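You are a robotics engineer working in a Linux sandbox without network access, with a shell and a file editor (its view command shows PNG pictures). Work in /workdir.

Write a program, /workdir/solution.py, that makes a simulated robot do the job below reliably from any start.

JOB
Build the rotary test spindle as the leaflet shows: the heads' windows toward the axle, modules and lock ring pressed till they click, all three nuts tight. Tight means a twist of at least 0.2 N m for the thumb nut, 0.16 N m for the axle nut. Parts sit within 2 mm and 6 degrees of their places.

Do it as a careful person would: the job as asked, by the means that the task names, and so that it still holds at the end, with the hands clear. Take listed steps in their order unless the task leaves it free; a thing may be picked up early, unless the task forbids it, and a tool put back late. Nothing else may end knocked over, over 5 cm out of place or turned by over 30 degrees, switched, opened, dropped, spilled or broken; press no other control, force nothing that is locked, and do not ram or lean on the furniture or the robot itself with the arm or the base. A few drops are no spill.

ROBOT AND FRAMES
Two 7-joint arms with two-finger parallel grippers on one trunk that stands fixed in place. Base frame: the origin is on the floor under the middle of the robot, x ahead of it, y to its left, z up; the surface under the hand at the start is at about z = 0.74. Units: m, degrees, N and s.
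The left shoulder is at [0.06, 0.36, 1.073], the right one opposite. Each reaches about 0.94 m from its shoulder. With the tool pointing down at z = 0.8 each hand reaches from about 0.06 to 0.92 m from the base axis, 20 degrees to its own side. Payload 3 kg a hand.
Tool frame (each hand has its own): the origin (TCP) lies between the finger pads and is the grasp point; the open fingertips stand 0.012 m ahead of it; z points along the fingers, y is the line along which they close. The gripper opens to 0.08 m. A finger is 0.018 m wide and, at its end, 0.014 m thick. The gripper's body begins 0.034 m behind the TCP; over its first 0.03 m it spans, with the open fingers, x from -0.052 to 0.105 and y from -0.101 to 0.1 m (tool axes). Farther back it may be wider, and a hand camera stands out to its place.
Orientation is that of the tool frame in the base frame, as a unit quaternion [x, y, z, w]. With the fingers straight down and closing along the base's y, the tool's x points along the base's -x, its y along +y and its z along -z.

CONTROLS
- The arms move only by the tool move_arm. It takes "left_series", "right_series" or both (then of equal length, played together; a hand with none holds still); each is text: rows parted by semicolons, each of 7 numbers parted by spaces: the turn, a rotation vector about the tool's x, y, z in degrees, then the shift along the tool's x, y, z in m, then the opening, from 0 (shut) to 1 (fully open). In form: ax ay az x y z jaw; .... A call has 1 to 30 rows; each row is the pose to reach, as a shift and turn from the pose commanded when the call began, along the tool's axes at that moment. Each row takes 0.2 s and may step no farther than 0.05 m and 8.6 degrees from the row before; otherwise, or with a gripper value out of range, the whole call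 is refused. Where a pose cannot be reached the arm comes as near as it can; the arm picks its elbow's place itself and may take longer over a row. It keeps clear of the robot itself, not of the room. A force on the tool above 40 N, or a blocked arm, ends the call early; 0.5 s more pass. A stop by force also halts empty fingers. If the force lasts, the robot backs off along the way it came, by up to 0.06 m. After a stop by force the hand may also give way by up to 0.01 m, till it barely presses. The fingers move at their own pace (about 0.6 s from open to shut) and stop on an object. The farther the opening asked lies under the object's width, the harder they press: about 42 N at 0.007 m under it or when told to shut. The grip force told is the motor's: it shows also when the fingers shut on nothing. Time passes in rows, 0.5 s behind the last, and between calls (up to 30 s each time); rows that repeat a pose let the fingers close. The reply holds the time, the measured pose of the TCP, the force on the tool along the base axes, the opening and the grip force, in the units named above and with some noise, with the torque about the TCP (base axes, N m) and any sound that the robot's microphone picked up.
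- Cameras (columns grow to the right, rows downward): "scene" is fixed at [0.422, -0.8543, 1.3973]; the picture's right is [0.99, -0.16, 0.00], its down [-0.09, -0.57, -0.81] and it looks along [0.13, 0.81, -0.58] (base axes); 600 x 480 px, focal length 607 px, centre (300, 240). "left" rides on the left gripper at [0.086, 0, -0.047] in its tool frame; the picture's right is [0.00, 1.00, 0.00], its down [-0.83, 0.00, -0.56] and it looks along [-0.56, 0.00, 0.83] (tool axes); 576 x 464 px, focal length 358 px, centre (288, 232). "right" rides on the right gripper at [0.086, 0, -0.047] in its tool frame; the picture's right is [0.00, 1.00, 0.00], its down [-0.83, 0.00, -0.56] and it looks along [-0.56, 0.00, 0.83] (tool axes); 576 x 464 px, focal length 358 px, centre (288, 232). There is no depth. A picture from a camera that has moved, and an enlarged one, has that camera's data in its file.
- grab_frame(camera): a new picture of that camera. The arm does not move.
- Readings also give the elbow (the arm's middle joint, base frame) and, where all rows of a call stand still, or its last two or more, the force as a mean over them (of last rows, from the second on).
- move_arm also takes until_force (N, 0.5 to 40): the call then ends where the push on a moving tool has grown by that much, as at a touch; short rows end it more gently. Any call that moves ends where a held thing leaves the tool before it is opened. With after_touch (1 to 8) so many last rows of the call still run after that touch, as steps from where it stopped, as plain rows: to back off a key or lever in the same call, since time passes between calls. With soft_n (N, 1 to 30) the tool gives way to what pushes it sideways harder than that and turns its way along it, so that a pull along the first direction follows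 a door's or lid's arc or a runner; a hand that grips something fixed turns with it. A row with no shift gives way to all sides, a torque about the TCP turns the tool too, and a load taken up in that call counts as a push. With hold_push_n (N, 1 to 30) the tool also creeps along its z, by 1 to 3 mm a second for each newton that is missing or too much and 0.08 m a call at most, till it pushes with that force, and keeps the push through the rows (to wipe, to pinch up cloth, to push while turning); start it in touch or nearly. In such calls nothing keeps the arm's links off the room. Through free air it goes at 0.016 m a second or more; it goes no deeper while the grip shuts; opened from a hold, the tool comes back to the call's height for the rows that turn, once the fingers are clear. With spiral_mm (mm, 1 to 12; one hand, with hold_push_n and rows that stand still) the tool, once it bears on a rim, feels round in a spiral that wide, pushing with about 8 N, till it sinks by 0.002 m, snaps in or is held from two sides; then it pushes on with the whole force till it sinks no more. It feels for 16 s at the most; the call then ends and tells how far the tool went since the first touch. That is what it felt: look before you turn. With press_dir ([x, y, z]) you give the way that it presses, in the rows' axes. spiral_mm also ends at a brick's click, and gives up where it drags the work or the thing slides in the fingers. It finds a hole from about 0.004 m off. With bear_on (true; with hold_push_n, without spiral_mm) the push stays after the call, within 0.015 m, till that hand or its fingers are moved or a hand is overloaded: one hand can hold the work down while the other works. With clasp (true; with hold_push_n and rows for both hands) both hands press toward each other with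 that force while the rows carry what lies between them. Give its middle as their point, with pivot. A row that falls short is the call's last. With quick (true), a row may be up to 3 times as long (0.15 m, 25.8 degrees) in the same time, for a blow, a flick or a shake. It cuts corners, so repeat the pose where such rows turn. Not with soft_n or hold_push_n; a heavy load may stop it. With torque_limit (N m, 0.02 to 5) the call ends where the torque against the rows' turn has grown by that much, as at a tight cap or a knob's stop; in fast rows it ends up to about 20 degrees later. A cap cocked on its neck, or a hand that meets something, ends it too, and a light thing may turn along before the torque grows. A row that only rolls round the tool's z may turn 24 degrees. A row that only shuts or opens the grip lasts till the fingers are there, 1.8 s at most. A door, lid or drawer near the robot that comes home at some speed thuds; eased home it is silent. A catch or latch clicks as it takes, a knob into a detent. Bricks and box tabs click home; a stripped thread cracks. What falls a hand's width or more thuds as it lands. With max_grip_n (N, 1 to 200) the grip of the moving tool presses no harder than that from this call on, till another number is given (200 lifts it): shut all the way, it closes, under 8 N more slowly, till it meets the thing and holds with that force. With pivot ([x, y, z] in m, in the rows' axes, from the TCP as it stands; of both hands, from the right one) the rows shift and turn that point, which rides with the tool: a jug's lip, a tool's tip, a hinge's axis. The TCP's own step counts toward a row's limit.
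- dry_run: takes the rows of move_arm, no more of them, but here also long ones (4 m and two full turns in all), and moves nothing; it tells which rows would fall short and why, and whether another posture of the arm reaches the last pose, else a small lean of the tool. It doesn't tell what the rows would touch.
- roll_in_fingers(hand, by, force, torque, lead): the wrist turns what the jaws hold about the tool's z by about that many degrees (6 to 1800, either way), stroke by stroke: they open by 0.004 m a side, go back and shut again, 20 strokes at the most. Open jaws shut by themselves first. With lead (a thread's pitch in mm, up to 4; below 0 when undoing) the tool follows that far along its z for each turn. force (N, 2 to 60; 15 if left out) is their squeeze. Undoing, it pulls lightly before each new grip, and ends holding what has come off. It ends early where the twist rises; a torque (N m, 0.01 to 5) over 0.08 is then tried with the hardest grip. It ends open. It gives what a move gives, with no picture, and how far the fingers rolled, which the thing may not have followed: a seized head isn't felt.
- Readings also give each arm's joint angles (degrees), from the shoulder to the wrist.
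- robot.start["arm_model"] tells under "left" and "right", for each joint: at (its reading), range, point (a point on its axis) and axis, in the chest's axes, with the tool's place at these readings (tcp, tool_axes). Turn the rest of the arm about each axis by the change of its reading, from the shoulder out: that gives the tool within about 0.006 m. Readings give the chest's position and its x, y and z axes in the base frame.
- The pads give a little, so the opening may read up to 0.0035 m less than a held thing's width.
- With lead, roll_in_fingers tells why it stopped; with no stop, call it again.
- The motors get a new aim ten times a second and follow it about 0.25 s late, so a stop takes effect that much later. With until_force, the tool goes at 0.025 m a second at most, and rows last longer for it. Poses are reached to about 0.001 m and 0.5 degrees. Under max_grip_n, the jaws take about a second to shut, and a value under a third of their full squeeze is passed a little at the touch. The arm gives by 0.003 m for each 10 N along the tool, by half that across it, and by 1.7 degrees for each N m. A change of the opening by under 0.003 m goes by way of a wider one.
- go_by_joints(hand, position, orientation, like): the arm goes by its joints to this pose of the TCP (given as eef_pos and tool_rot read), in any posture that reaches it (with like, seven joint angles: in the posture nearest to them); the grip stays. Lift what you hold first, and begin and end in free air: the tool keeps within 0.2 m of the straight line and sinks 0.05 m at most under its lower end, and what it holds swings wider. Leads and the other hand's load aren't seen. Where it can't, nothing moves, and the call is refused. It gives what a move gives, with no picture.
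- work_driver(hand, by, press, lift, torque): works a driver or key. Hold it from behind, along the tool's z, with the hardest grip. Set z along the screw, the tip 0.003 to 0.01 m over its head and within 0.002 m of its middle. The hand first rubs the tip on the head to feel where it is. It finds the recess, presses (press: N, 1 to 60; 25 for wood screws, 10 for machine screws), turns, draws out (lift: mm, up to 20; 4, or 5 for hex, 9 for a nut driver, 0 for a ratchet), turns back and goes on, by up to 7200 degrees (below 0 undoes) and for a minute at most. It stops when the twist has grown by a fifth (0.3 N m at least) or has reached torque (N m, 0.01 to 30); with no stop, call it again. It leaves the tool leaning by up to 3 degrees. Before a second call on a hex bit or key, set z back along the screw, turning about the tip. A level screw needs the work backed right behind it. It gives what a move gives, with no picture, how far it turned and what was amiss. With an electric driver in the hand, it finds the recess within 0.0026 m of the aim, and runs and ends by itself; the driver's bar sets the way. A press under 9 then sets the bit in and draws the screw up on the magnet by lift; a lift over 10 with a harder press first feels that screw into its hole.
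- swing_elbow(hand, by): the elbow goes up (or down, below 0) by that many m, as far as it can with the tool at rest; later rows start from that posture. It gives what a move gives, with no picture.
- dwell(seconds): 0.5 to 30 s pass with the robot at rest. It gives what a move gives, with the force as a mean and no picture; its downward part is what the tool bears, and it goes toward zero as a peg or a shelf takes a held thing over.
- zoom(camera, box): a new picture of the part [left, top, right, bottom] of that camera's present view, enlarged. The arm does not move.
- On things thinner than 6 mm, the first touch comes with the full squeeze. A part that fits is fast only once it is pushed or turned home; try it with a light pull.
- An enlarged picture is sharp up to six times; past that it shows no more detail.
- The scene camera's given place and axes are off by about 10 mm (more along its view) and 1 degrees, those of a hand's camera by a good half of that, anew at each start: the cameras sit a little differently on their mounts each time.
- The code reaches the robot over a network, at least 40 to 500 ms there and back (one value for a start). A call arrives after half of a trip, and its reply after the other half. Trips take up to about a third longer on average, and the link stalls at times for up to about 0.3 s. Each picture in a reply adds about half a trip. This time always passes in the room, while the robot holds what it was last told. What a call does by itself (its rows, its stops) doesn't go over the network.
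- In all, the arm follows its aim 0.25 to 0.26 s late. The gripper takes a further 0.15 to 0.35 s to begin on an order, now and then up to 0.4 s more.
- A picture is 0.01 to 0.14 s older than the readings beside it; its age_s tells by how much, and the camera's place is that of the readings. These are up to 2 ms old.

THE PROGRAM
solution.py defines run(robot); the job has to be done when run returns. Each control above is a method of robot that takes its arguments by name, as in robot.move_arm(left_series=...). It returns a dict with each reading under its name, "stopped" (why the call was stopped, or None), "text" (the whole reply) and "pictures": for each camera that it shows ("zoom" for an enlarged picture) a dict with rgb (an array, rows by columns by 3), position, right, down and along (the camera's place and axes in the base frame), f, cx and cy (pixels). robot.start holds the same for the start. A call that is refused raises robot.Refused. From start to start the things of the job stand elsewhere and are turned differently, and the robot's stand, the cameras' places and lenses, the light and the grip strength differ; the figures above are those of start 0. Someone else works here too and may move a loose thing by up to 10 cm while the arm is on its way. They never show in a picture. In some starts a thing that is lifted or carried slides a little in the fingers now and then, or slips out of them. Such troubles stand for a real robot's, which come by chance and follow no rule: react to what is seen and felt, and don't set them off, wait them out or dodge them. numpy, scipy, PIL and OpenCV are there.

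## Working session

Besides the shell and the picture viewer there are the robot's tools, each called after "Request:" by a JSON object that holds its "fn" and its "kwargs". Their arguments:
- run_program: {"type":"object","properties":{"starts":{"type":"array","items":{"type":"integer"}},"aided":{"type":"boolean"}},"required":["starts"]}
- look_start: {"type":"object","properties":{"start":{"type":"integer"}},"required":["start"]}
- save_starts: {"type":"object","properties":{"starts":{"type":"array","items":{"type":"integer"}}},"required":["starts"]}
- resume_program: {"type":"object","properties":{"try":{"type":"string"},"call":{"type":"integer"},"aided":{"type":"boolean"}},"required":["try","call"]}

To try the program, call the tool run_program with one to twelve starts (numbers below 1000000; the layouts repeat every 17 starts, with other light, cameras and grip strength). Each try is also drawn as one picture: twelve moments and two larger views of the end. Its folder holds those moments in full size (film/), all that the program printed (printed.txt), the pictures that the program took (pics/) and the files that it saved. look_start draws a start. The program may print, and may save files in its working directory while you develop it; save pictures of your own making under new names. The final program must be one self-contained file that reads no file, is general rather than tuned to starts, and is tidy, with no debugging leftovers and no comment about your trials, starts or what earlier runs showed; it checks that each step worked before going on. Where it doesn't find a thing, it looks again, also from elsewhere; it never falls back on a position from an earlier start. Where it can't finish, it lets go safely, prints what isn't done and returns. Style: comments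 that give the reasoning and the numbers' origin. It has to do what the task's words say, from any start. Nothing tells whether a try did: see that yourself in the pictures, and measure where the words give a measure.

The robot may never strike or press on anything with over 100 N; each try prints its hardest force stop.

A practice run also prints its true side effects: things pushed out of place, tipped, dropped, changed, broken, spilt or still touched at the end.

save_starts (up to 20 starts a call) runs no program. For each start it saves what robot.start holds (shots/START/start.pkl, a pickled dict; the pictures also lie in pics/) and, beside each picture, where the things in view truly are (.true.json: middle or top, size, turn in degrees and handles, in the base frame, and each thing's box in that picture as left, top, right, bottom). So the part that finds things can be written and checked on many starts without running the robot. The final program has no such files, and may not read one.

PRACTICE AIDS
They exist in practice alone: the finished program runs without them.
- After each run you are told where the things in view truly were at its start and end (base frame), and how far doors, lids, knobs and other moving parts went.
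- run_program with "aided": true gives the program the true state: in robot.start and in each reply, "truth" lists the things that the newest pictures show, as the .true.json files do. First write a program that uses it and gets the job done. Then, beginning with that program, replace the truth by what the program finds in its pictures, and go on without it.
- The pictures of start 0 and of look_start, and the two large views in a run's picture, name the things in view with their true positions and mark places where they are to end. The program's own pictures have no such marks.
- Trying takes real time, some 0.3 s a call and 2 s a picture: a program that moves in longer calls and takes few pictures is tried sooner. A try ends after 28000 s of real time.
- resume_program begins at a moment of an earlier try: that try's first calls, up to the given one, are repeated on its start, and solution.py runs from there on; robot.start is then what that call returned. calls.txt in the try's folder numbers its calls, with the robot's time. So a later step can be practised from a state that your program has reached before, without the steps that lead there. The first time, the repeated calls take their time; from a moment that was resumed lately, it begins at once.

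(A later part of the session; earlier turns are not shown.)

```bash
cd /workdir && cat src/c_parts.py src/d_arm.py
```

```text
# ------------------------------------------------------------------------- the kit
# All sizes are in mm, measured on the parts in enlarged pictures. A part's frame has its origin in
# the middle of its foot. The plate's lies at the axle's foot, with x toward the sockets.

BLUE_INSIDE = (0.7, 0, -0.7)
BRASS_INSIDE = (-0.5, -0.3, 0.8)
RED_INSIDE = (-0.8, 0.4, 0.4)
GREEN_INSIDE = (0.5, -0.8, 0.3)
PINK_INSIDE = (-1.0, 1.0, 0)


def body(outline, low, high, change, hole=None, bevel=0.0):
    return silhouette(outline, low, high, change, hole, bevel), Prism(outline, low, high, hole)


def shape_of(bodies, markings=(), unseen=()):
    """`unseen` are prisms whose outline is too faint to be used, such as those that mirror the bench."""
    return Shape([edges for edges, _ in bodies] + list(markings), [prism for _, prism in bodies] + list(unseen))


BENCH_HEIGHT = 0.74     # as the task gives it; it is felt more exactly in each run
PLATE_THICK = 16 * MM
STUD, DOWEL, POCKET = 80, 65, 44.5      # from the axle, to either side
SOCKET, LEVEL_RING = (50, 66), (-48, -66)
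STUD_TOP, AXLE_TOP = 21.5, 60

PLATE = shape_of(
    [body(circle(28.8, *LEVEL_RING, 40), 0.1, 2.1, DARK_INSIDE, circle(22.8, *LEVEL_RING, 40))]
    + [body(rectangle(18.7, 38.7, SOCKET[0], side * SOCKET[1]), -0.1, 6.8, DARK_INSIDE) for side in SIDES],
    [marking(rectangle(139.6, 199.6), -0.8, LIGHT_INSIDE)] * 2,
    [Prism(circle(16), 0, 21.5), Prism(circle(10), 21.5, 49), Prism(circle(6), 49, AXLE_TOP)]
    + [Prism(circle(6, 0, side * STUD), 0, STUD_TOP) for side in SIDES]
    + [Prism(circle(4, 0, side * DOWEL), 0, 8.5) for side in SIDES])
PLATE_SLAB = Prism(rectangle(140, 200), -16, 0)

BENCH_TOP = Prism(rectangle(3000, 3000), -100, 0)

TRAY = Shape([marking(rectangle(210, 270), 6, PINK_INSIDE)],
             [Prism(rectangle(4, 270, side * 103, 0), 0, 8) for side in SIDES]
             + [Prism(rectangle(210, 4, 0, side * 133), 0, 8) for side in SIDES])
TRAY_OUTLINE = shape_of([body(rectangle(210, 270), 0, 8, PINK_INSIDE, bevel=1)])
TRAY_SLAB = Prism(rectangle(210, 270), 0, 4)

# The leaflet leans back on a wedge; its frame lies in the middle of its foot, x toward its back.
LEAFLET_FACE = frame((0, 0, 4 * MM), (0, -62, 0))
LEAFLET = Shape([moved(marking(rectangle(330, 424, 165), 0, LIGHT_INSIDE), LEAFLET_FACE)], [])
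LEAFLET_FOOT = Shape([moved(marking(rectangle(70, 424, 35), 0, LIGHT_INSIDE)[samples], LEAFLET_FACE)
                      for samples in [slice(0, 42, 2)] + [slice(14, 28)] * 2], [])
LEAFLET_STAND = Prism(np.array([[-3, 0], [195, 0], [195, 310], [160, 310]]), -213, 213)
STAND_ON_LEAFLET = frame(turn=(90, 0, 0))


class Kind:
    """A kind of part: how it looks and where it is held.

    colour: the kind of patch by which it is first noticed; period: after how many degrees it looks
    the same, 0 if round; widths: across y and, if it can be held that way too, across x;
    tips: the fingertips' height over its foot; along: where on its x it is held.
    """

    def __init__(self, name, colour, period, widths, tips, shape, along=0):
        self.name, self.colour, self.period, self.shape = name, colour, period, shape
        self.widths, self.tips, self.along = np.array(widths) * MM, tips * MM, along * MM
        self.corners = np.concatenate([prism.corners for prism in shape.prisms])
        self.height = self.corners[:, 2].max()
        self.radius = length(self.corners[:, :2]).max()
        self.points = np.concatenate([self.corners, shape.edges[::2, POINT]])
        # After a fall it may lie on any face or lean on something; these are rotation vectors from upright.
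        axes = np.array([(0, 1, 0), (1, 0, 0), (0, -1, 0), (-1, 0, 0)][:4 if period else 1])
        angles = (30, 60, 90) if period else (10, 25, 43, 65, 90, 103, 130, 160)
        self.tilts = [(0, 0, 0), (0, 180, 0)] + [axis * angle for axis in axes for angle in angles]


# The bracket's and the head's x point away from the axle: pocket and window are at negative x.
BRACKET = Kind("head bracket", "blue", 360, [24, 63], 2, shape_of(
    [body(rectangle(63.2, 24.1), 0, 11.5, BLUE_INSIDE, bevel=0.3),
     body(rectangle(28.4, 20, -17.4), 11.5, 14.4, BLUE_INSIDE)],
    [marking(circle(6.7, 19.5, 0, 20), 11.5, DARK_INSIDE), marking(circle(4.6, 4.5, 0, 14), 11.5, DARK_INSIDE)]),
    along=13)
HEAD = Kind("read head", "dark", 360, [12.4, 20.5], 4, shape_of(
    [body(rectangle(20.5, 12.4), 0, 10, DARK_INSIDE, bevel=0.4)],
    [marking(rectangle(8.9, 8.3, -3.95), 10.1, LIGHT_INSIDE), marking(rectangle(5.9, 5.6, -3.95), 10.1, ANY),
     marking(rectangle(7.6, 6.3, 5.55, -2.5), 10.1, LIGHT_INSIDE)]))
MODULE = Kind("interface module", "dark", 180, [12, 32], 15, shape_of(
    [body(rectangle(32, 12), 0, 32, DARK_INSIDE, bevel=0.5)],
    [marking(circle(3.9, corners=24), 32.2, GREEN_INSIDE)]
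    + [moved(marking(rectangle(24, 11.2, 0, 20.8), 6.1, LIGHT_INSIDE), flat((0, 0, 0), yaw) @ frame(turn=(90, 0, 0)))
       for yaw in (0, 180)]))
THUMB_NUT = Kind("thumb nut", "yellow", 0, [25], 6, shape_of(
    [body(circle(25.4), 3.6, 13.6, BRASS_INSIDE, bevel=0.6)],
    [marking(circle(6.4, corners=16), 13.3, DARK_INSIDE)], [Prism(circle(14), 0, 3.6)]))
LEVEL = Kind("bubble level", "yellow", 0, [22], 5, shape_of(
    [body(circle(22.1), 0, 12, DARK_INSIDE, bevel=0.6)],
    [marking(circle(17.6), 12, LIGHT_INSIDE), marking(circle(17.6, corners=30), 12, BRASS_INSIDE)]))
BEARING = Kind("ball bearing", "light", 0, [26], 1.5, shape_of(
    [], [marking(circle(22.1), 8, DARK_INSIDE), marking(circle(14.8), 8, LIGHT_INSIDE),
         marking(circle(25.9, corners=30), 7.6, LIGHT_INSIDE)], [Prism(circle(26), 0, 8)]))
SPACER = Kind("bearing spacer", "yellow", 0, [16], 2.5, shape_of(
    [body(circle(16), 0, 12, BRASS_INSIDE, bevel=0.5)], [marking(circle(11, corners=16), 11.7, DARK_INSIDE)]))
HUB = Kind("spindle hub", "light", 0, [34.5], 17, shape_of(
    [body(circle(48), 0, 3.2, LIGHT_INSIDE, bevel=0.4), body(circle(34.6), 3.2, 34, ANY, bevel=0.4)],
    [marking(circle(20.9), 34, DARK_INSIDE), marking(circle(34.2), 33.9, LIGHT_INSIDE)]))
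DISC = Kind("code disc", "dark", 0, [50], 3, shape_of(
    [body(circle(50.2), 1.3, 11.4, DARK_INSIDE, circle(36.5), 0.5)],
    [marking(circle(108), 1.2, ANY), moved(marking(circle(108), 0, ANY), frame(turn=(180, 0, 0)))],
    [Prism(circle(108), 0, 1.5, circle(36.5))]))
LOCK_RING = Kind("lock ring", "red", 0, [48], 2, shape_of(
    [body(circle(48.2), 0, 11.1, RED_INSIDE, circle(35), 0.8)]))
AXLE_NUT = Kind("axle nut", "dark", 0, [30], 8, shape_of(
    [body(circle(30.1), 6.5, 18.5, DARK_INSIDE, bevel=0.6)],
    [marking(circle(6.6, corners=20), 18.1, DARK_INSIDE)], [Prism(circle(16), 0, 6.5)]))
KINDS = (DISC, HUB, LOCK_RING, BRACKET, LEVEL, BEARING, THUMB_NUT, SPACER, MODULE, AXLE_NUT, HEAD)


class Step:
    """One part of the leaflet, and its seat on the plate.

    entry: the height over the plate at which its foot first meets its guide (stud, pocket, socket, axle);
    caught: how far over its seat it may still be when it has got into that guide, which for a nut is
    where the thread begins and for a module where its latch does; torque: a nut's twist in N m.
    """

    def __init__(self, kind, place, yaw=0, entry=AXLE_TOP, caught=1.2, clicks=False, torque=0.0):
        self.kind, self.seat = kind, flat(np.array(place) * MM, yaw)
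        self.depth, self.caught = (entry - place[2]) * MM, caught * MM
        self.clicks, self.torque = clicks, torque


# The leaflet's order. The bracket's hole for the stud lies 19.5 mm from its middle. The heights add
# up from the axle's shoulder at 22 mm and the parts' sizes.
STEPS = ([Step(BRACKET, (0, side * (STUD - 19.5), 0), side * 90, STUD_TOP) for side in SIDES]
         + [Step(THUMB_NUT, (0, side * STUD, 12), 0, STUD_TOP, 7.4, torque=0.2) for side in SIDES]
         + [Step(HEAD, (0, side * POCKET, 11.6), side * 90, 14.4, 0.9) for side in SIDES]
         + [Step(LEVEL, (*LEVEL_RING, 0), 0, 3, 0.8)]
         + [Step(MODULE, (SOCKET[0], side * SOCKET[1], 0), 90, 8, 6.3, clicks=True) for side in SIDES]
         + [Step(BEARING, (0, 0, 22)), Step(SPACER, (0, 0, 30)), Step(BEARING, (0, 0, 42)),
            Step(HUB, (0, 0, 20)), Step(DISC, (0, 0, 24)), Step(LOCK_RING, (0, 0, 36.3), caught=2.5, clicks=True),
            Step(AXLE_NUT, (0, 0, 50), caught=7.6, torque=0.16)])


# ------------------------------------------------------------------------- the hand
# Its sizes, in mm and in the tool frame, are from the data sheet and from pictures of one hand by the other.

OPEN, FINGER_WIDTH = 0.08, 0.018
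TIPS = 0.0123       # the fingertips touch this far ahead of the TCP


def finger_prisms(opening):
    """Both fingers: the pad with its backing, then the shank that slants outward."""
    half = opening / MM / 2
    return [prism for side in SIDES for prism in (
        Prism(rectangle(18, 14.5, 0, side * (half + 7.25)), -6.5, TIPS / MM),
        Prism(rectangle(20, 11, 0, side * (half + 14)), -14, -6.5),
        Prism(rectangle(21, 15.5, 0, side * (half + 18.5)), -35, -14))]


def box_points(xs, ys, zs, spacing):
    """Points all over a box's faces."""
    lines = [np.linspace(low, high, int(np.ceil((high - low) / spacing)) + 1) for low, high in (xs, ys, zs)]
    points = np.stack(np.meshgrid(*lines), axis=-1).reshape(-1, 3)
    return points[np.any((points == points.min(axis=0)) | (points == points.max(axis=0)), axis=1)] * MM


FINGER_POINTS = np.concatenate([box_points(*np.column_stack([prism.corners.min(axis=0), prism.corners.max(axis=0)]) / MM, 3)
                                for prism in finger_prisms(0)[:3]])
HAND_POINTS = np.concatenate([box_points((-21, 21), (-102, 102), (-35, -35), 5),        # the body's underside
                              box_points((-22, 22), (-102, 102), (-125, -35), 12),      # the body
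                              box_points((-53, -22), (-24, 24), (-84, -42), 6),         # the box on its back
                              box_points((74, 110), (-14, 14), (-85, -49), 6),          # the camera
                              box_points((22, 74), (-8, 8), (-100, -70), 8),            # its strut
                              box_points((-44, 75), (-75, 75), (-150, -110), 25),       # the wrist and its handle
                              box_points((-46, 46), (-46, 46), (-260, -150), 25)])


def finger_points(opening):
    one = FINGER_POINTS + (0, opening / 2, 0)
    return np.concatenate([one, one * (1, -1, 1)])


class Fingertips(Shape):
    """The open fingers' ends as their own camera sees them: a dark pad and its light backing each."""

    def __init__(self):
        patches = [marking(rectangle(15.3, wide, -2.4, side * (OPEN / MM / 2 + middle)), 8.8, change)[:42:2]
                   for side in SIDES for wide, middle, change in ((9.5, 4.75, DARK_INSIDE), (5, 12, LIGHT_INSIDE))]
        super().__init__([moved(patch, frame(turn=(0, 90, 0))) for patch in patches], [])

    def visible(self, view, pose, clipped=True):
        return self.edges


FINGERTIPS = Fingertips()


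# ------------------------------------------------------------------------- one arm

class Trouble(Exception):
    """A step did not work out; it may be tried again."""


def tool_angles(pose):
    """A tool pose as a heading and, after it, a lean (a level rotation vector), both in degrees."""
    axis = np.cross(-UP, pose[:3, 2])
    lean = unit(axis) * np.degrees(np.arctan2(length(axis), -pose[2, 2]))
    return yaw_of(frame(turn=-lean) @ pose), lean


class Aim:
    """The commanded pose, from which a call's rows count. The robot doesn't tell it.

    The joints move in steps, so a reading scatters round it by 0.5 mm and 0.2 degrees. It is
    therefore carried on from call to call, and readings in free air correct it as in a Kalman filter.
    """

    SCATTER = np.diag([0.5] * 3 + [0.2] * 3) ** 2

    def __init__(self, pose):
        self.pose, self.doubt = pose, self.SCATTER.copy()

    def go(self, pose):
        lever = np.eye(6)
        lever[:3, 3:] = np.cross(np.radians(np.eye(3)), (pose[:3, 3] - self.pose[:3, 3]) / MM).T
        self.pose, self.doubt = pose, lever @ self.doubt @ lever.T + 0.002 * self.SCATTER

    def stop(self, goal, reading):
        """After a stop it lies on the row's line, as far along as the tool got."""
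        way = unit(goal[:3, 3] - self.pose[:3, 3])
        self.go(shifted(self.pose, way * (way @ (reading[:3, 3] - self.pose[:3, 3]))))
        self.doubt[:3, :3] += np.outer(way, way)

    def sink(self, z):
        """After a push only its height is new."""
        self.pose = at_height(self.pose, z)
        self.doubt[2, 2] += 1

    def correct(self, reading, travelled=0.0):
        """After a long way the reading's place scatters up to three times as much."""
        scatter = self.SCATTER * ([min(1 + travelled / 0.1, 3) ** 2] * 3 + [1] * 3)
        miss = np.r_[(reading[:3, 3] - self.pose[:3, 3]) / MM, turn_of(reading @ inverse(self.pose))]
        weight = np.linalg.inv(self.doubt + scatter)
        if miss @ weight @ miss > 40:       # far beyond the scatter: the track is lost
            self.pose, self.doubt = reading, scatter
            return
        change = self.doubt @ weight @ miss
        self.pose = shifted(turned(self.pose, change[3:]), change[:3] * MM)
        self.doubt = self.doubt - self.doubt @ weight @ self.doubt


class Arm:
    STEP, TURN = 0.045, 8.0     # a row may go 0.05 m and 8.6 degrees
    GIVE = np.array([0.15, 0.15, 0.3]) * MM     # for each newton, with the tool pointing down

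    def __init__(self, robot, side):
        self.robot, self.side = robot, side
        self.sign = 1 if side == "left" else -1
        self.shoulder = np.add(robot.start["chest position"], robot.start["arm_model"][side]["point"][0])
        self.rest = pointing_down((0.40, 0.46 * self.sign, 1.03), 0, -12)
        self.mount = CAMERA
        self.opening = OPEN
        self.clicks = 0
        self.mishaps = []
        self.read(robot.start)
        self.first_posture = self.posture
        self.aim = Aim(self.pose)
        self.told_errors = []
        first = robot.start["pictures"][side]
        self.focal, self.centre = first["f"], np.array([first["cx"], first["cy"]])

    def read(self, reply):
        self.clicks += any(sound in str(reply.get("heard")) for sound in ("snap", "click"))
        self.posture = list(reply[self.side + "_joint angles"])
        self.pose = frame(reply[self.side + "_eef_pos"])
        self.pose[:3, :3] = Rotation.from_quat(reply[self.side + "_tool_rot"]).as_matrix()
        self.force = np.array(reply[self.side + "_force"])
        self.width = reply[self.side + "_gripper_width"]

    @property
    def unloaded(self):
        """Where the tool would be without the force on it."""
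        return shifted(self.pose, -self.GIVE * self.force)

    def look(self, at=None, radius=0.0):
        """A picture from this hand's camera, enlarged round a place if one is given."""
        if at is None:
            picture = self.robot.grab_frame(camera=self.side)["pictures"][self.side]
        else:
            seen = apply(inverse(self.pose @ self.mount), at)
            half = self.centre * np.clip(radius * self.focal / seen[2] / self.centre[1], 1 / 5, 1)
            middle = np.clip(self.centre + seen[:2] * self.focal / seen[2], half, 2 * self.centre - half)
            box = np.r_[middle - half, middle + half].round(3).tolist()
            picture = self.robot.zoom(camera=self.side, box=box)["pictures"]["zoom"]
        # The camera's data and the tool's reading differ by a constant shift and turn, and each has
        # 0.15 mm of noise of its own; once the constant is taken out, their mean is better than either.
        told, read = told_camera(picture), self.pose @ CAMERA
        self.told_errors.append(np.r_[(told - read)[:3, 3], turn_of(told @ inverse(read))])
        half = (self.told_errors[-1] - np.median(self.told_errors, axis=0)) / 2
        camera = shifted(turned(read, half[3:]), half[:3])
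        view = View(picture, camera @ inverse(CAMERA), self.mount)
        view.hiding = [(finger, view.tool) for finger in finger_prisms(self.width)]
        return view

    def bearing(self, place):
        return np.degrees(np.arctan2(place[1] - self.shoulder[1], place[0] - self.shoulder[0]))

    def wrist_turn(self, pose):
        """How far the last joint is from the middle of its range, which is 164 degrees either way."""
        wrist = apply(pose, (0, 0, -0.207))
        return wrap(tool_angles(pose)[0] - self.bearing(wrist) + 45 * self.sign)

    def stretch(self, pose):
        """From shoulder to wrist, which lies 0.207 m behind the TCP and 0.088 m beside the tool's axis."""
        to_axis = apply(pose, (0, 0, -0.207)) - self.shoulder
        along = to_axis @ pose[:3, 2]
        return np.hypot(along, length(to_axis - along * pose[:3, 2]) - 0.088)

    def reaches(self, pose):
        """Whether the pose leaves some room (fully stretched, the arm measures 0.719 m) and keeps off the other arm."""
        return 0.24 < self.stretch(pose) < 0.708 and abs(self.wrist_turn(pose)) < 152 and pose[1, 3] * self.sign > -0.27

    def strain(self, pose):
        """A cost for being near the arm's limits."""
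        return (self.wrist_turn(pose) / 130) ** 2 + (self.stretch(pose) / 0.68) ** 6

    def mishaps_near(self, pose):
        """How often things went wrong with the tool in about this pose, so that another is tried."""
        return sum(apart(pose, other) < 0.09 and length(turn_of(inverse(pose) @ other)) < 20 for other in self.mishaps)

    def between(self, start, goal, step=STEP, at_least=1):
        """Poses, a row apart, on the straight way; the heading goes round the way that the wrist allows."""
        (yaw, lean), (goal_yaw, goal_lean) = tool_angles(start), tool_angles(goal)
        by_wrist = self.wrist_turn(goal) - self.wrist_turn(start)
        turn = wrap(goal_yaw - yaw)
        if abs(turn) > 12:
            turn = by_wrist + wrap(turn - by_wrist)
        shift = goal[:3, 3] - start[:3, 3]
        count = int(np.ceil(max(length(shift) / step, (abs(turn) + length(goal_lean - lean)) / self.TURN, at_least)))
        return [frame(start[:3, 3] + share * shift, lean + share * (goal_lean - lean))
                @ pointing_down((0, 0, 0), yaw + share * turn) for share in np.arange(1, count + 1) / count]

    def way(self, goals, step=STEP):
        """Rows through the goals; each corner is held for a row, or the lagging arm would cut it."""
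        poses = [self.aim.pose]
        for goal in goals:
            if not np.allclose(goal, poses[-1], atol=1e-5):
                poses += self.between(poses[-1], goal, step) + [goal]
        return poses[1:-1] or poses

    def send(self, poses, **options):
        """One call that takes the tool through these poses; tells whether it ended at a limit given to it."""
        steps = [inverse(self.aim.pose) @ pose for pose in poses]
        rows = [np.r_[turn_of(step), step[:3, 3], self.opening / OPEN] for step in steps]
        series = "; ".join(" ".join(f"{number:.6f}" for number in row) for row in rows)
        try:
            reply = self.robot.move_arm(**{self.side + "_series": series}, **options)
        except self.robot.Refused as refusal:
            raise Trouble(f"a move was refused: {refusal}") from refusal
        self.read(reply)
        reason = reply["stopped"]
        if not reason:
            self.aim.go(poses[-1])
        elif "as much as was asked" in reason:
            self.aim.stop(poses[-1], self.pose)
        else:
            self.aim = Aim(self.pose)
            if "torque grew" not in reason:
                raise Trouble(reason)
        return bool(reason)

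    def move(self, *goals, step=STEP):
        """Goes through free air by way of the goals."""
        poses = [self.aim.pose] + self.way(goals, step)
        # The faster it comes, the farther off its aim it sticks; so the last row is split up to slow it down.
        while apart(*poses[-2:]) > 5 * MM:
            poses[-1:] = self.between(*poses[-2:], at_least=3)[1:]
        for first in range(1, len(poses), 30):
            self.send(poses[first:first + 30])
        self.aim.correct(self.pose, apart(poses[0], poses[-1]))
        if apart(self.pose, goals[-1]) > 0.012 or length(turn_of(inverse(self.pose) @ goals[-1])) > 4:
            raise Trouble(f"the {self.side} arm fell short of its goal")

    def feel(self, goal, force=3.0, step=3 * MM):
        """Goes slowly toward the goal; tells whether it met something on the way."""
        met = self.send(self.way([goal], max(step, apart(goal, self.aim.pose) / 29)), until_force=force)
        if not met and length(self.force) < 2:
            self.aim.correct(self.pose)
        return met

    def push(self, force, poses):
        """Goes through the poses while it pushes straight down with this force."""
        down = (inverse(self.aim.pose)[:3, :3] @ -UP).round(5).tolist()
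        self.send(poses, hold_push_n=force, press_dir=down)
        self.aim.sink(self.unloaded[2, 3])

    def rub(self, middle, radius, force=4.0):
        """One light turn round a level place, out to this radius and back."""
        angles = np.linspace(0, 2.5 * np.pi, 14)
        radii = radius * np.clip(np.minimum(angles, angles[::-1]) / (0.3 * np.pi), 0, 1)
        places = middle + radii[:, None] * np.column_stack([np.cos(angles), np.sin(angles)])
        self.push(force, [shifted(self.aim.pose, (*(place - self.aim.pose[:2, 3]), 0)) for place in places])

    def relax(self):
        """Gives way to the force on the tool, so that nothing springs when the fingers open."""
        self.send([self.aim.pose] * 3)
        self.send([shifted(self.aim.pose, self.GIVE * self.force)])

    def rolled(self, to, pace, lead=0.0):
        """Poses, `pace` degrees apart, that roll the tool till the wrist's turn is `to`; it advances `lead` a turn."""
        by = self.wrist_turn(self.aim.pose) - to
        angles = np.linspace(0, by, int(abs(by) / pace) + 2)[1:]
        return [self.aim.pose @ flat(UP * lead * angle / 360, angle) for angle in angles]

    def set_fingers(self, opening):
        self.opening = min(opening, OPEN)
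        self.send([self.aim.pose])

    @property
    def twisted(self):
        """Over many moves the elbow drifts aside, ever faster, till joints come to their ends."""
        return abs(self.posture[2]) > 24

    def untwist(self):
        try:
            self.read(self.robot.go_by_joints(hand=self.side, position=self.rest[:3, 3].tolist(), like=self.first_posture,
                                              orientation=Rotation.from_matrix(self.rest[:3, :3]).as_quat().tolist()))
        except self.robot.Refused:
            return
        self.aim = Aim(self.pose)
```

```bash
cd /workdir && cat src/e_see.py src/f_plan.py
```

```text
# ------------------------------------------------------------------------- finding things

def search_all_over(view, shape, z, yaws, cell=4 * MM):
    """The best score and pose of a large flat thing anywhere in the nearer part of a picture."""
    middle = view.on_plane(view.size * (0.5, 0.4), z)
    return sweep(view, shape, [flat(middle, yaw) for yaw in yaws], 0.34, cell)


def calibrate(views, plate, mount, reaches, rise=20):
    """The camera's mount on the tool and the plate's pose, from views of the plate and the open fingers.

    `rise` is how many mm the plate's height may be off.
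    """
    known = inverse(CAMERA) @ mount
    change = np.r_[known[:3, 3] / MM, turn_of(known), np.zeros(6)]
    spread = [8] * 3 + [1] * 3 + [20, 20, rise, 0.01, 0.01, 5]
    # The fingers are too near to be found before the mount is roughly known.
    finger_views = [] if mount is CAMERA else views
    for reach in reaches:
        on_plate = [Match(view.mounted(mount), PLATE, plate @ nudge(change[6:]), reach) for view in views]
        on_fingers = [Match(view, FINGERTIPS, view.tool, reach) for view in finger_views]

        def misses(trial):
            camera, there = CAMERA @ nudge(trial[:6]), plate @ nudge(trial[6:])
            return np.concatenate([match.misses(there, match.view.tool @ camera) for match in on_plate]
                                  + [match.misses(frame(), camera) for match in on_fingers])

        change = robust_step(misses, change, reach / 3, spread)
        mount = CAMERA @ nudge(change[:6])
    for view in views:
        view.mounted(mount)
    plate = plate @ nudge(change[6:])
    return mount, flat(plate[:3, 3], yaw_of(plate))


def colour_patches(view):
    """Masks of the colours by which parts are first noticed; the bounds leave room for a colour cast."""
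    red, green, blue = np.moveaxis(view.smooth + 4, -1, 0)
    small = cv2.resize(green, None, fx=0.25, fy=0.25, interpolation=cv2.INTER_AREA).clip(0, 255).astype(np.uint8)
    around = cv2.resize(cv2.medianBlur(small, 31), tuple(view.size)).astype(float)
    return {"blue": blue > 1.45 * red + 8,
            "red": red > 1.9 * green + 10,
            "yellow": (green > 1.2 * blue + 6) & (red > 1.2 * blue + 6),
            "dark": green < 0.75 * around,
            "light": (green > 1.2 * around) | (green < 0.5 * around)}


def patch_places(view, mask, z, kind):
    """Where on the plane at z the mask has patches that could belong to a part of this kind."""
    closed = cv2.morphologyEx(mask.astype(np.uint8), cv2.MORPH_CLOSE, np.ones((5, 5), np.uint8))
    closed = cv2.morphologyEx(closed * (1 - view.explained), cv2.MORPH_OPEN, np.ones((5, 5), np.uint8))
    _, _, stats, middles = cv2.connectedComponentsWithStats(closed)
    places = view.on_plane(middles[1:], z)
    areas = stats[1:, cv2.CC_STAT_AREA] * (apply(inverse(view.camera), places)[:, 2] / view.f) ** 2
    shares = areas / (np.pi * min(kind.shape.radius, 0.025) ** 2)
    return view.unhidden(places[(shares > 0.06) & (shares < 6)])


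def distinct(places):
    """The places, without those that one close look shares with an earlier one."""
    kept = []
    for place in places:
        if all(length(place - other) > 0.03 for other in kept):
            kept.append(place)
    return kept


class Part:
    def __init__(self, kind, pose):
        self.kind, self.pose = kind, pose

    @property
    def middle(self):
        return apply(self.pose, UP * self.kind.height / 2)

    def solids(self):
        return self.kind.shape.solids(self.pose)

    def agreement(self, views):
        return agreement(views, self.kind.shape, self.pose)

    def locate(self, view, radius, any_heading):
        """Corrects its place and heading from a close picture; tells whether it is there."""
        shape, has_heading = self.kind.shape, self.kind.period or tilt_of(self.pose) > 1
        turns = range(0, 360 if has_heading and any_heading else 1, 10)
        _, pose = sweep(view, shape, [turned(self.pose, UP * turn, self.middle) for turn in turns], radius, 0.5 * MM)
        self.pose = max((fit([view], shape, start, (5, 3, 2), SLIDING if has_heading else SLIDING[:5] + (FIXED,))
                         for start in (pose, self.pose)), key=lambda fitted: evidence([view], shape, fitted))
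        return self.agreement([view]) > 0.6


class Bench:
    """What is known to stand on the bench."""

    LYING = 0.014       # a fallen part's middle is within 0.02 m of this height over the bench

    def __init__(self, plate):
        self.plate = plate
        self.trays, self.leaflet = [], None
        self.loose = []
        self.built = {}     # the part on each finished step's seat

    @property
    def z(self):
        return self.plate[2, 3] - PLATE_THICK

    @property
    def undone(self):
        return [step for step in STEPS if step not in self.built]

    def floor_at(self, place):
        """The height of what a part at this place stands on."""
        for slab, pose in [(PLATE_SLAB, self.plate)] + [(TRAY_SLAB, tray) for tray in self.trays]:
            if slab.distance(apply(inverse(pose), [[*place[:2], pose[2, 3] + slab.high - MM]]))[0] < 0:
                return pose[2, 3] + slab.high
        return self.z

    def standing(self, place, yaw=0.0):
        return flat((*place[:2], self.floor_at(place)), yaw)

    def lying(self, kind, place, attitude):
        """The pose of a part that is turned like `attitude` and touches the floor, with its middle over the place."""
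        pose = shifted(attitude, place - Part(kind, attitude).middle)
        return shifted(pose, UP * (self.floor_at(place) - apply(pose, kind.corners)[:, 2].min()))

    def stands(self, pose):
        return tilt_of(pose) < 4 and abs(pose[2, 3] - self.floor_at(pose[:3, 3])) < 1.5 * MM

    def over_seat(self, step, pose):
        return tilt_of(pose) < 4 and length((pose - self.plate @ step.seat)[:2, 3]) < 3 * MM

    def fixtures(self):
        solids = [(PLATE_SLAB, self.plate)]
        for tray in self.trays:
            solids += TRAY.solids(tray) + [(TRAY_SLAB, tray)]
        if self.leaflet is not None:
            solids.append((LEAFLET_STAND, self.leaflet @ STAND_ON_LEAFLET))
        return solids

    def follow_plate(self, views, start=None):
        """The plate is loose and shifts a little under the work; what is built on it goes along."""
        start = self.plate if start is None else start
        views = [view.behind([solid for part in self.built.values() for solid in part.solids()]) for view in views]
        plate = max((fit(views, PLATE, start, reaches, (3, 3, FIXED, FIXED, FIXED, 2))
                     for reaches in ((8, 5, 3, 2), (30, 20, 12, 8, 5, 3, 2))), key=lambda pose: evidence(views, PLATE, pose))
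        seen = agreement(views, PLATE, plate) > 0.6
        note("plate", (plate - self.plate)[:2, 3] * 1e3, plate[:2, 3] * 1e3, yaw_of(plate), agreement(views, PLATE, plate))
        if seen:
            for part in self.built.values():
                part.pose = plate @ inverse(self.plate) @ part.pose
            self.plate = plate
        return seen

    def find_trays(self, views):
        self.trays = []
        found = [search_all_over(view, TRAY, self.z, range(0, 180, 4)) for view in views]
        for score, pose in sorted(found, key=lambda pair: -pair[0]):
            if score > 0.4 and all(length(pose[:3, 3] - tray[:3, 3]) > 0.2 for tray in self.trays):
                self.trays.append(fit(views, TRAY_OUTLINE, pose, (8, 5, 3, 2)))

    def find_leaflet(self, views):
        found = [search_all_over(view, LEAFLET_FOOT, self.z, np.arange(yaw - 7, yaw + 8, 1.5))
                 for view in views for yaw in range(-30, 31, 15)]
        found = sorted(found, key=lambda pair: -pair[0])[:8]
        best = max((fit(views, LEAFLET, pose, (20, 12, 8, 5, 3, 2)) for _, pose in found),
                   key=lambda pose: agreement(views, LEAFLET, pose, 2 * MM))
        self.leaflet = best if agreement(views, LEAFLET, best, 2 * MM) > 0.5 else None

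    def candidates(self, views, kinds):
        """Parts that the pictures may show, with how well each agrees with all of them; best first."""
        found = []
        for view in views:
            patches = colour_patches(view)
            for kind in kinds:
                yaws = np.arange(0, kind.period or 1, 12)
                for place in patch_places(view, patches[kind.colour], self.z + 0.7 * kind.height, kind):
                    poses = [self.standing(place, yaw) for yaw in yaws]
                    score, pose = sweep(view, kind.shape, poses, 0.016, kind.shape.radius / 20)
                    if score > 0.3:
                        found.append((score, kind, pose, view))
        parts = []
        for _, kind, pose, view in sorted(found, key=lambda entry: -entry[0]):
            if sum(part.kind is kind and length(part.pose[:3, 3] - pose[:3, 3]) < 0.005 for _, part in parts) < 2:
                pose = fit([view], kind.shape, self.standing(pose[:3, 3], yaw_of(pose)), (3, 2))
                pose = fit(views, kind.shape, pose, (3, 2))
                parts.append((agreement(views, kind.shape, pose, doubt=60), Part(kind, pose)))
        return sorted(parts, key=lambda pair: -pair[0])

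    def find_parts(self, views, wanted):
        """Adds the best candidates for the wanted kinds (a list with repeats) to the loose parts."""
        wanted = list(wanted)
        for score, part in self.candidates(views, set(wanted)):
            if part.kind in wanted and score > 0.4 and clearance(part.middle[None], self.solids()) > 0:
                wanted.remove(part.kind)
                self.loose.append(part)
        return wanted

    def find_all(self, views):
        """Finds the trays, the leaflet and the parts that are not built in yet; gives the kinds that are missing."""
        self.find_trays(views)
        self.find_leaflet(views)
        if self.leaflet is not None:
            for view in views:
                view.hiding.append((LEAFLET_STAND, self.leaflet @ STAND_ON_LEAFLET))
        self.loose = []
        missing = self.find_parts(views, [step.kind for step in self.undone])
        note("missing", [kind.name for kind in missing])
        return missing

    def odd_places(self, views, first_views, kind):
        """Places where more than one picture shows something that no known part accounts for, the likeliest first.

        That is where the bench has changed since the first pictures, or has a patch of this kind's colour; best both.
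        """
        places, weights = [], []
        for view, first in zip(views, first_views):
            view.explain(self.known_solids())
            coloured = colour_patches(view)[kind.colour]
            changed, vacated = view.changes(first, self.z)
            for mask, weight in ((changed & coloured, 3), (changed & ~vacated, 2), (coloured, 1)):
                found = list(patch_places(view, mask, self.z + self.LYING, kind))
                places, weights = places + found, weights + [weight] * len(found)
        places = np.reshape(places, (-1, 3))
        groups = [near for near in length(places[:, None] - places[None]) < 0.018 if near.sum() > 1]
        return [places[near].mean(axis=0) for near in sorted(groups, key=lambda near: -(near @ weights))]

    def recognise(self, views, kind, place):
        """The part of this kind near the place, in whatever way it lies, or None. It takes pictures from several sides."""
        shape, found = kind.shape, []
        for view in views:
            view.explain(self.known_solids())
        views = [view.behind(self.solids_near(place)) for view in views]

        def best(poses, within=0.6 * MM):
            """Of poses that fit about as well, the more upright is the likelier."""
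            return max(poses, key=lambda pose: evidence(views, shape, pose, within) + 20 * pose[2, 2])

        def refined(pose):
            return fit(views, shape, pose, (10, 7, 5, 3, 2), (10, 10, 10, 15, 15, 15), frame(Part(kind, pose).middle))

        for view, tilt in itertools.product(views, kind.tilts):
            poses = [self.lying(kind, place, turned(frame(turn=tilt), UP * yaw)) for yaw in range(0, 360, 12)]
            found.append((*sweep(view, shape, poses, 0.04, max(shape.radius / 25, 0.7 * MM)), view))
        poses = []
        for _, pose, view in sorted(found, key=lambda entry: -entry[0])[:16]:
            # One picture leaves open how far along the line of sight it is, should it lie on something.
            sight = view.camera[:3, 3] - Part(kind, pose).middle
            poses.append(refined(best([shifted(pose, sight / sight[2] * rise * MM) for rise in range(-16, 41, 4)], 1.5 * MM)))
        # Its outline may fit as well with another side up; the markings decide.
        pose = best(poses)
        middle = frame(UP * kind.height / 2)
        pose = best(refined(pose @ middle @ frame(turn=turn) @ inverse(middle))
                    for turn in Rotation.create_group("O" if kind.period else "D2").as_rotvec(degrees=True))
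        if self.stands(pose):
            pose = fit(views, shape, self.standing(pose[:3, 3], yaw_of(pose)))
        elif not kind.period:       # a round part's y is laid level, for the fingers to close along
            pose = pose @ flat((0, 0, 0), np.degrees(np.arctan2(pose[2, 1], pose[2, 0])))
        part = Part(kind, pose)
        note("recognised", kind.name, part.middle * 1e3, tilt_of(pose), yaw_of(pose), part.agreement(views))
        # It must rest on something, and not within it.
        rests = abs(clearance(apply(pose, kind.points), self.solids())) < 4 * MM
        return part if rests and agreement(views, shape, pose, doubt=40) > 0.56 else None

    def seat_of(self, step, views):
        """Where a step's part belongs. A head belongs in its bracket, which has some play on the dowel."""
        seat = self.plate @ step.seat
        for bracket in self.built.values():
            if step.kind is HEAD and bracket.kind is BRACKET and apart(bracket.pose, seat) < BRACKET.radius:
                others = self.known_solids(without=bracket)
                seen = fit([view.behind(others) for view in views], BRACKET.shape, bracket.pose, (6, 4, 3, 2),
                           (1, 1, FIXED, FIXED, FIXED, 3))
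                seat = seen @ inverse(bracket.pose) @ seat
        return seat

    def at_seat(self, step, views):
        """The step's part, if the pictures show it on its seat or on the way down to it."""
        shape, seat = step.kind.shape, self.seat_of(step, views)
        views = [view.behind(self.solids_near(seat[:3, 3])) for view in views]
        poses = [fit(views, shape, shifted(seat, UP * height), (5, 3, 2), (0.3, 0.3, 3, FIXED, FIXED, 3 if step.kind.period else FIXED))
                 for height in np.arange(0, step.depth + 2 * MM, 2 * MM)]
        part = Part(step.kind, max(poses, key=lambda pose: evidence(views, shape, pose)))
        note("built", (part.pose - seat)[:3, 3] * 1e3, part.agreement(views))
        return part if part.agreement(views) > 0.5 and length((part.pose - seat)[:2, 3]) < 2 * MM else None

    def known_solids(self, without=None):
        """The parts, and what is fixed on the plate."""
        parts = [part for part in [*self.loose, *self.built.values()] if part is not without]
        return PLATE.solids(self.plate) + [solid for part in parts for solid in part.solids()]

    def solids_near(self, place):
        return [(prism, pose) for prism, pose in self.known_solids()
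                if length(apply(pose, prism.middle) - place) < prism.radius + 0.07]

    def solids(self, without=None):
        return self.known_solids(without) + self.fixtures() + [(BENCH_TOP, flat((0, 0, self.z)))]

    def free_spots(self, kind, near):
        """Places on the bare bench that both arms reach easily, the roomiest and nearest first."""
        spots = [np.array([x, y, self.z]) for x in np.arange(0.42, 0.58, 0.025) for y in np.arange(-0.24, 0.25, 0.03)]
        solids = self.known_solids() + self.fixtures()
        rooms = [clearance(spot + UP * [[2 * MM], [8 * MM]], solids, kind.radius + 0.05) for spot in spots]
        ranked = sorted(zip(spots, rooms), key=lambda pair: 0.05 * length((pair[0] - near)[:2]) - pair[1])
        return [spot for spot, room in ranked if room > kind.radius + 0.008]

    def near_leaflet(self, points):
        return self.leaflet is not None and clearance(points, [(LEAFLET_STAND, self.leaflet @ STAND_ON_LEAFLET)]) < 0.011


# ------------------------------------------------------------------------- choosing grips and ways

# Leaning one way brings the box on the hand's back down to the bench, the other way the camera.
LEANS = (-48, 29)
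ROUND_STEP = 10     # degrees between the headings that are tried on a round part
TIPPING = 14        # degrees from which even the slenderest part, the module, tips onto its foot


class Hold:
    """Two opposite faces by which a part can be held: its sides at some heading, or its foot and its top."""

    def __init__(self, kind, yaw, endwise=False):
        self.kind, self.yaw = kind, yaw
        crosswise = bool(kind.period) and yaw % 180 == 90
        self.lengthwise = bool(kind.period) and not crosswise and not endwise
        # The axes lie between the faces, with y across them; the fingertips go `depth` past their origin.
        if endwise:     # a last resort, which gets a fallen part out of a gap but can't stand it up
            self.axes = frame(UP * kind.height / 2, (90, 0, 0)) @ flat((0, 0, 0), yaw)
            self.width, self.depth, self.cost = kind.height, 4.5 * MM, 35
        else:
            self.axes = flat((kind.along * self.lengthwise, 0, (kind.tips + kind.height) / 2), yaw)
            self.width, self.depth = kind.widths[int(crosswise)], (kind.height - kind.tips) / 2
            self.cost = crosswise * self.width / 0.01
        # A broad foot rights the part from farther; a good half of the angle at which it would topple is used.
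        foot = np.abs(kind.corners[kind.corners[:, 2] < MM] @ self.axes[:3, 0]).max()
        self.tipping = max(TIPPING, 0.55 * np.degrees(np.arctan2(foot, kind.height / 2)))

    def asides(self):
        """The places along the faces at which they can be held."""
        along, reach = self.axes[:3, 3] @ self.axes[:3, 0], self.kind.widths[-1] / 2 - 3 * MM
        return [aside for aside in np.array([0, 5, -5, 12, -12, 26, -26]) * MM
                if abs(aside) < 6 * MM or self.lengthwise and abs(along + aside) < reach]


class Grip:
    """A way to take a hold on a part as it lies, and what speaks against it.

    down: the way that gravity points, in the hold's axes; lean and cant: how far the tool leans about
    its closing line and across it; skew: how far it is turned off square; rise: how much shallower
    than usual it holds; aside: how far along the fingers' width from the usual place.
    """

    def __init__(self, hold, down, lean, cant, skew, rise, aside):
        self.hold, self.cant, self.skew, self.rise, self.aside = hold, cant, skew, rise, aside
        self.lean = wrap(lean + np.degrees(np.arctan2(down[0], -down[2])))      # on the part
        self.overlap = (2 * hold.depth - rise + FINGER_WIDTH / 3 * abs(np.sin(np.radians(lean)))
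                        - hold.width / 2 * abs(np.sin(np.radians(cant))))
        # The fingers have to pass the flange of what is upside down, and need more room if they come askew.
        across = max(hold.width, 2 * hold.kind.radius) if down[2] > 0.5 and not hold.kind.period else hold.width
        self.span = (across + FINGER_WIDTH * abs(np.sin(np.radians(skew)))) / np.cos(np.radians(skew))
        # It is set down as near to upright as the hand can lean, and tips the rest by itself.
        self.tilt = next(tilt for tilt, tipping in zip((0, 90, -90, 180, -180), [hold.tipping] + [TIPPING] * 4)
                         if LEANS[0] - tipping < self.lean - tilt < LEANS[1] + tipping)
        self.put_lean = min(max(self.lean - self.tilt, LEANS[0]), LEANS[1])
        self.cost = (hold.cost + np.hypot(lean, self.put_lean) / 11 + abs(self.lean - self.tilt - self.put_lean) / 6
                     + abs(self.tilt) / 6 + 12 * abs(down[1]) + abs(skew) / 3.5 + abs(cant) / 1.5
                     + rise / (1.5 * MM) + (4 + abs(aside) / 0.01 if aside else 0))

    def on_part(self, skew, cant):
        return (self.hold.axes @ flat((0, 0, 0), skew) @ frame(turn=(cant, 0, 0))
                @ pointing_down((0, 0, 0), 0, self.lean) @ frame((-self.aside, 0, self.hold.depth - self.rise - TIPS)))

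    def tool(self):
        """The tool's pose in the part's frame before the fingers shut."""
        return self.on_part(self.skew, self.cant)

    @property
    def held(self):
        """The part's pose in the tool frame once they have, and have turned it square."""
        return inverse(self.on_part(0, 0))


def grips_of(kind, gravity):
    """All grips on a part, the easiest first. `gravity` is its direction in the part's frame."""
    holds = [Hold(kind, yaw) for yaw in range(0, 360, 90 if kind.period else ROUND_STEP)]
    leans = (0, 8, -8, 15, -15, 22, -22, LEANS[1], -30, -40, LEANS[0])
    grips = []
    for hold in holds + [Hold(kind, yaw, endwise=True) for yaw in (0, 180)]:
        down = np.array(gravity) @ hold.axes[:3, :3]
        if abs(down[1]) < 0.6:      # or the lower finger would have to get under the part
            skews = (0, 15, -15, 30, -30) if hold.lengthwise and gravity[2] < -0.95 else (0,)
            rises = np.arange(0, hold.depth + 3 * MM, 1.5 * MM)
            choices = itertools.product(leans, (0, 9, -9), skews, rises, hold.asides())
            grips += [Grip(hold, down, *choice) for choice in choices]
    return sorted((grip for grip in grips if grip.overlap > 2.8 * MM and grip.span < OPEN - 4 * MM),
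                  key=lambda grip: grip.cost)


class Stance:
    """The hand at a part: its pose, how wide it may open there, and what speaks against it."""

    # The fingers' gap to the part and their room to all sides, from ample to tight.
    FITS = ((5 * MM, 4 * MM), (4 * MM, 1.5 * MM), (2 * MM, 0.5 * MM))

    def __init__(self, bench, arm, part, grip, tool):
        self.tool, self.cost = tool, np.inf
        hand = apply(tool, HAND_POINTS)
        if not arm.reaches(tool) or bench.near_leaflet(hand):
            return
        solids = bench.solids(without=part)
        shut = apply(tool, finger_points(grip.hold.width))
        if clearance(shut, solids, MM) < 0.7 * MM or clearance(hand, solids, 2 * MM) < 2 * MM:
            return
        for rank, (gap, room) in enumerate(self.FITS):
            self.opening = grip.span + 2 * gap
            fingers = finger_points(self.opening)
            outward = (np.sign(fingers) * (1, 1, 0)) @ tool[:3, :3].T * (1, 1, 0)
            if clearance(apply(tool, fingers) + room * outward, solids, MM) > 0.7 * MM:
                self.cost = rank + arm.strain(tool) + 3 * arm.mishaps_near(tool)
                return


class Plan:
    """Which arm takes a part, by which grip, and how it stands there and at the seat.

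    Without a stance at the seat, the part is only brought to where it is better to get at.
    """

    DETOUR = 10     # what speaks against that

    def __init__(self, part, arm, grip, take, put=None):
        self.part, self.arm, self.grip, self.take, self.put = part, arm, grip, take, put
        self.cost = grip.cost + take.cost + (put.cost if put else self.DETOUR)


def best_plan(bench, arms, part, step):
    """The easiest way to bring a part to a step's seat or nearer to it, or None."""
    seat = bench.plate @ step.seat
    goals = [turned(seat, UP * yaw) for yaw in range(0, 360, part.kind.period or ROUND_STEP)]
    known_well = bench.stands(part.pose) or bench.over_seat(step, part.pose)
    best, puts = None, {}

    def put(arm, grip, tool):
        """A round part's grips differ only by a turn, so they share their stances at the seat."""
        key = (arm.side, (tool + 1e-7).round(4).tobytes())
        if key not in puts:
            puts[key] = Stance(bench, arm, part, grip, tool)
        return puts[key]

    for grip, arm in itertools.product(grips_of(part.kind, tuple(-part.pose[2, :3].round(3))), arms):
        # Only plain grips are true enough for fitting, and a nut must be held along its axis.
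        plain = known_well and grip.cost < 4 and abs(grip.lean) < (1 if step.torque else 16)
        left = (best.cost if best else np.inf) - grip.cost - (0 if plain else Plan.DETOUR)
        if left <= 0 or not arm.reaches(tool := part.pose @ grip.tool) or arm.strain(tool) >= left:
            continue
        take = Stance(bench, arm, part, grip, tool)
        if take.cost < left:
            ends = [put(arm, grip, goal @ grip.tool) for goal in goals if plain] + [None]
            best = min([Plan(part, arm, grip, take, end) for end in ends] + [best] * bool(best), key=lambda plan: plan.cost)
    return best


NO_LOAD = np.zeros((0, 3))


def free_way(bench, arm, goal, load):
    """Poses by way of which the hand and its load (points in the tool frame) get to the goal, clear of everything."""
    points = np.concatenate([HAND_POINTS[::2], finger_points(arm.opening)[::3], finger_points(arm.width)[::3], load])
    # A part may have been put anywhere, so the way keeps above the tallest of them.
    solids = bench.solids() + [(BENCH_TOP, flat((0, 0, bench.z + HUB.height)))]
    start = arm.aim.pose

    def clear(poses):
        return all(clearance(apply(pose, points), solids, 11 * MM) > 9 * MM for pose in poses)

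    # It goes only as high as needed; round the leaflet it draws back toward the robot.
    for back, height in itertools.product((0, 0.08, 0.16), bench.z + np.arange(0.06, 0.2, 0.01)):
        ends = [at_height(pose, max(pose[2, 3], height)) for pose in (start, goal)]
        vias = [shifted(pose, (-min(back, max(pose[0, 3] - 0.55, 0)), 0, 0)) for pose in ends] if back else []
        way = ends[:1] + vias + ends[1:]
        if clear(way) and all(clear(arm.between(a, b, 0.015)) for a, b in zip(way, way[1:])):
            return way + [goal]
    raise Trouble("there is no free way")
```

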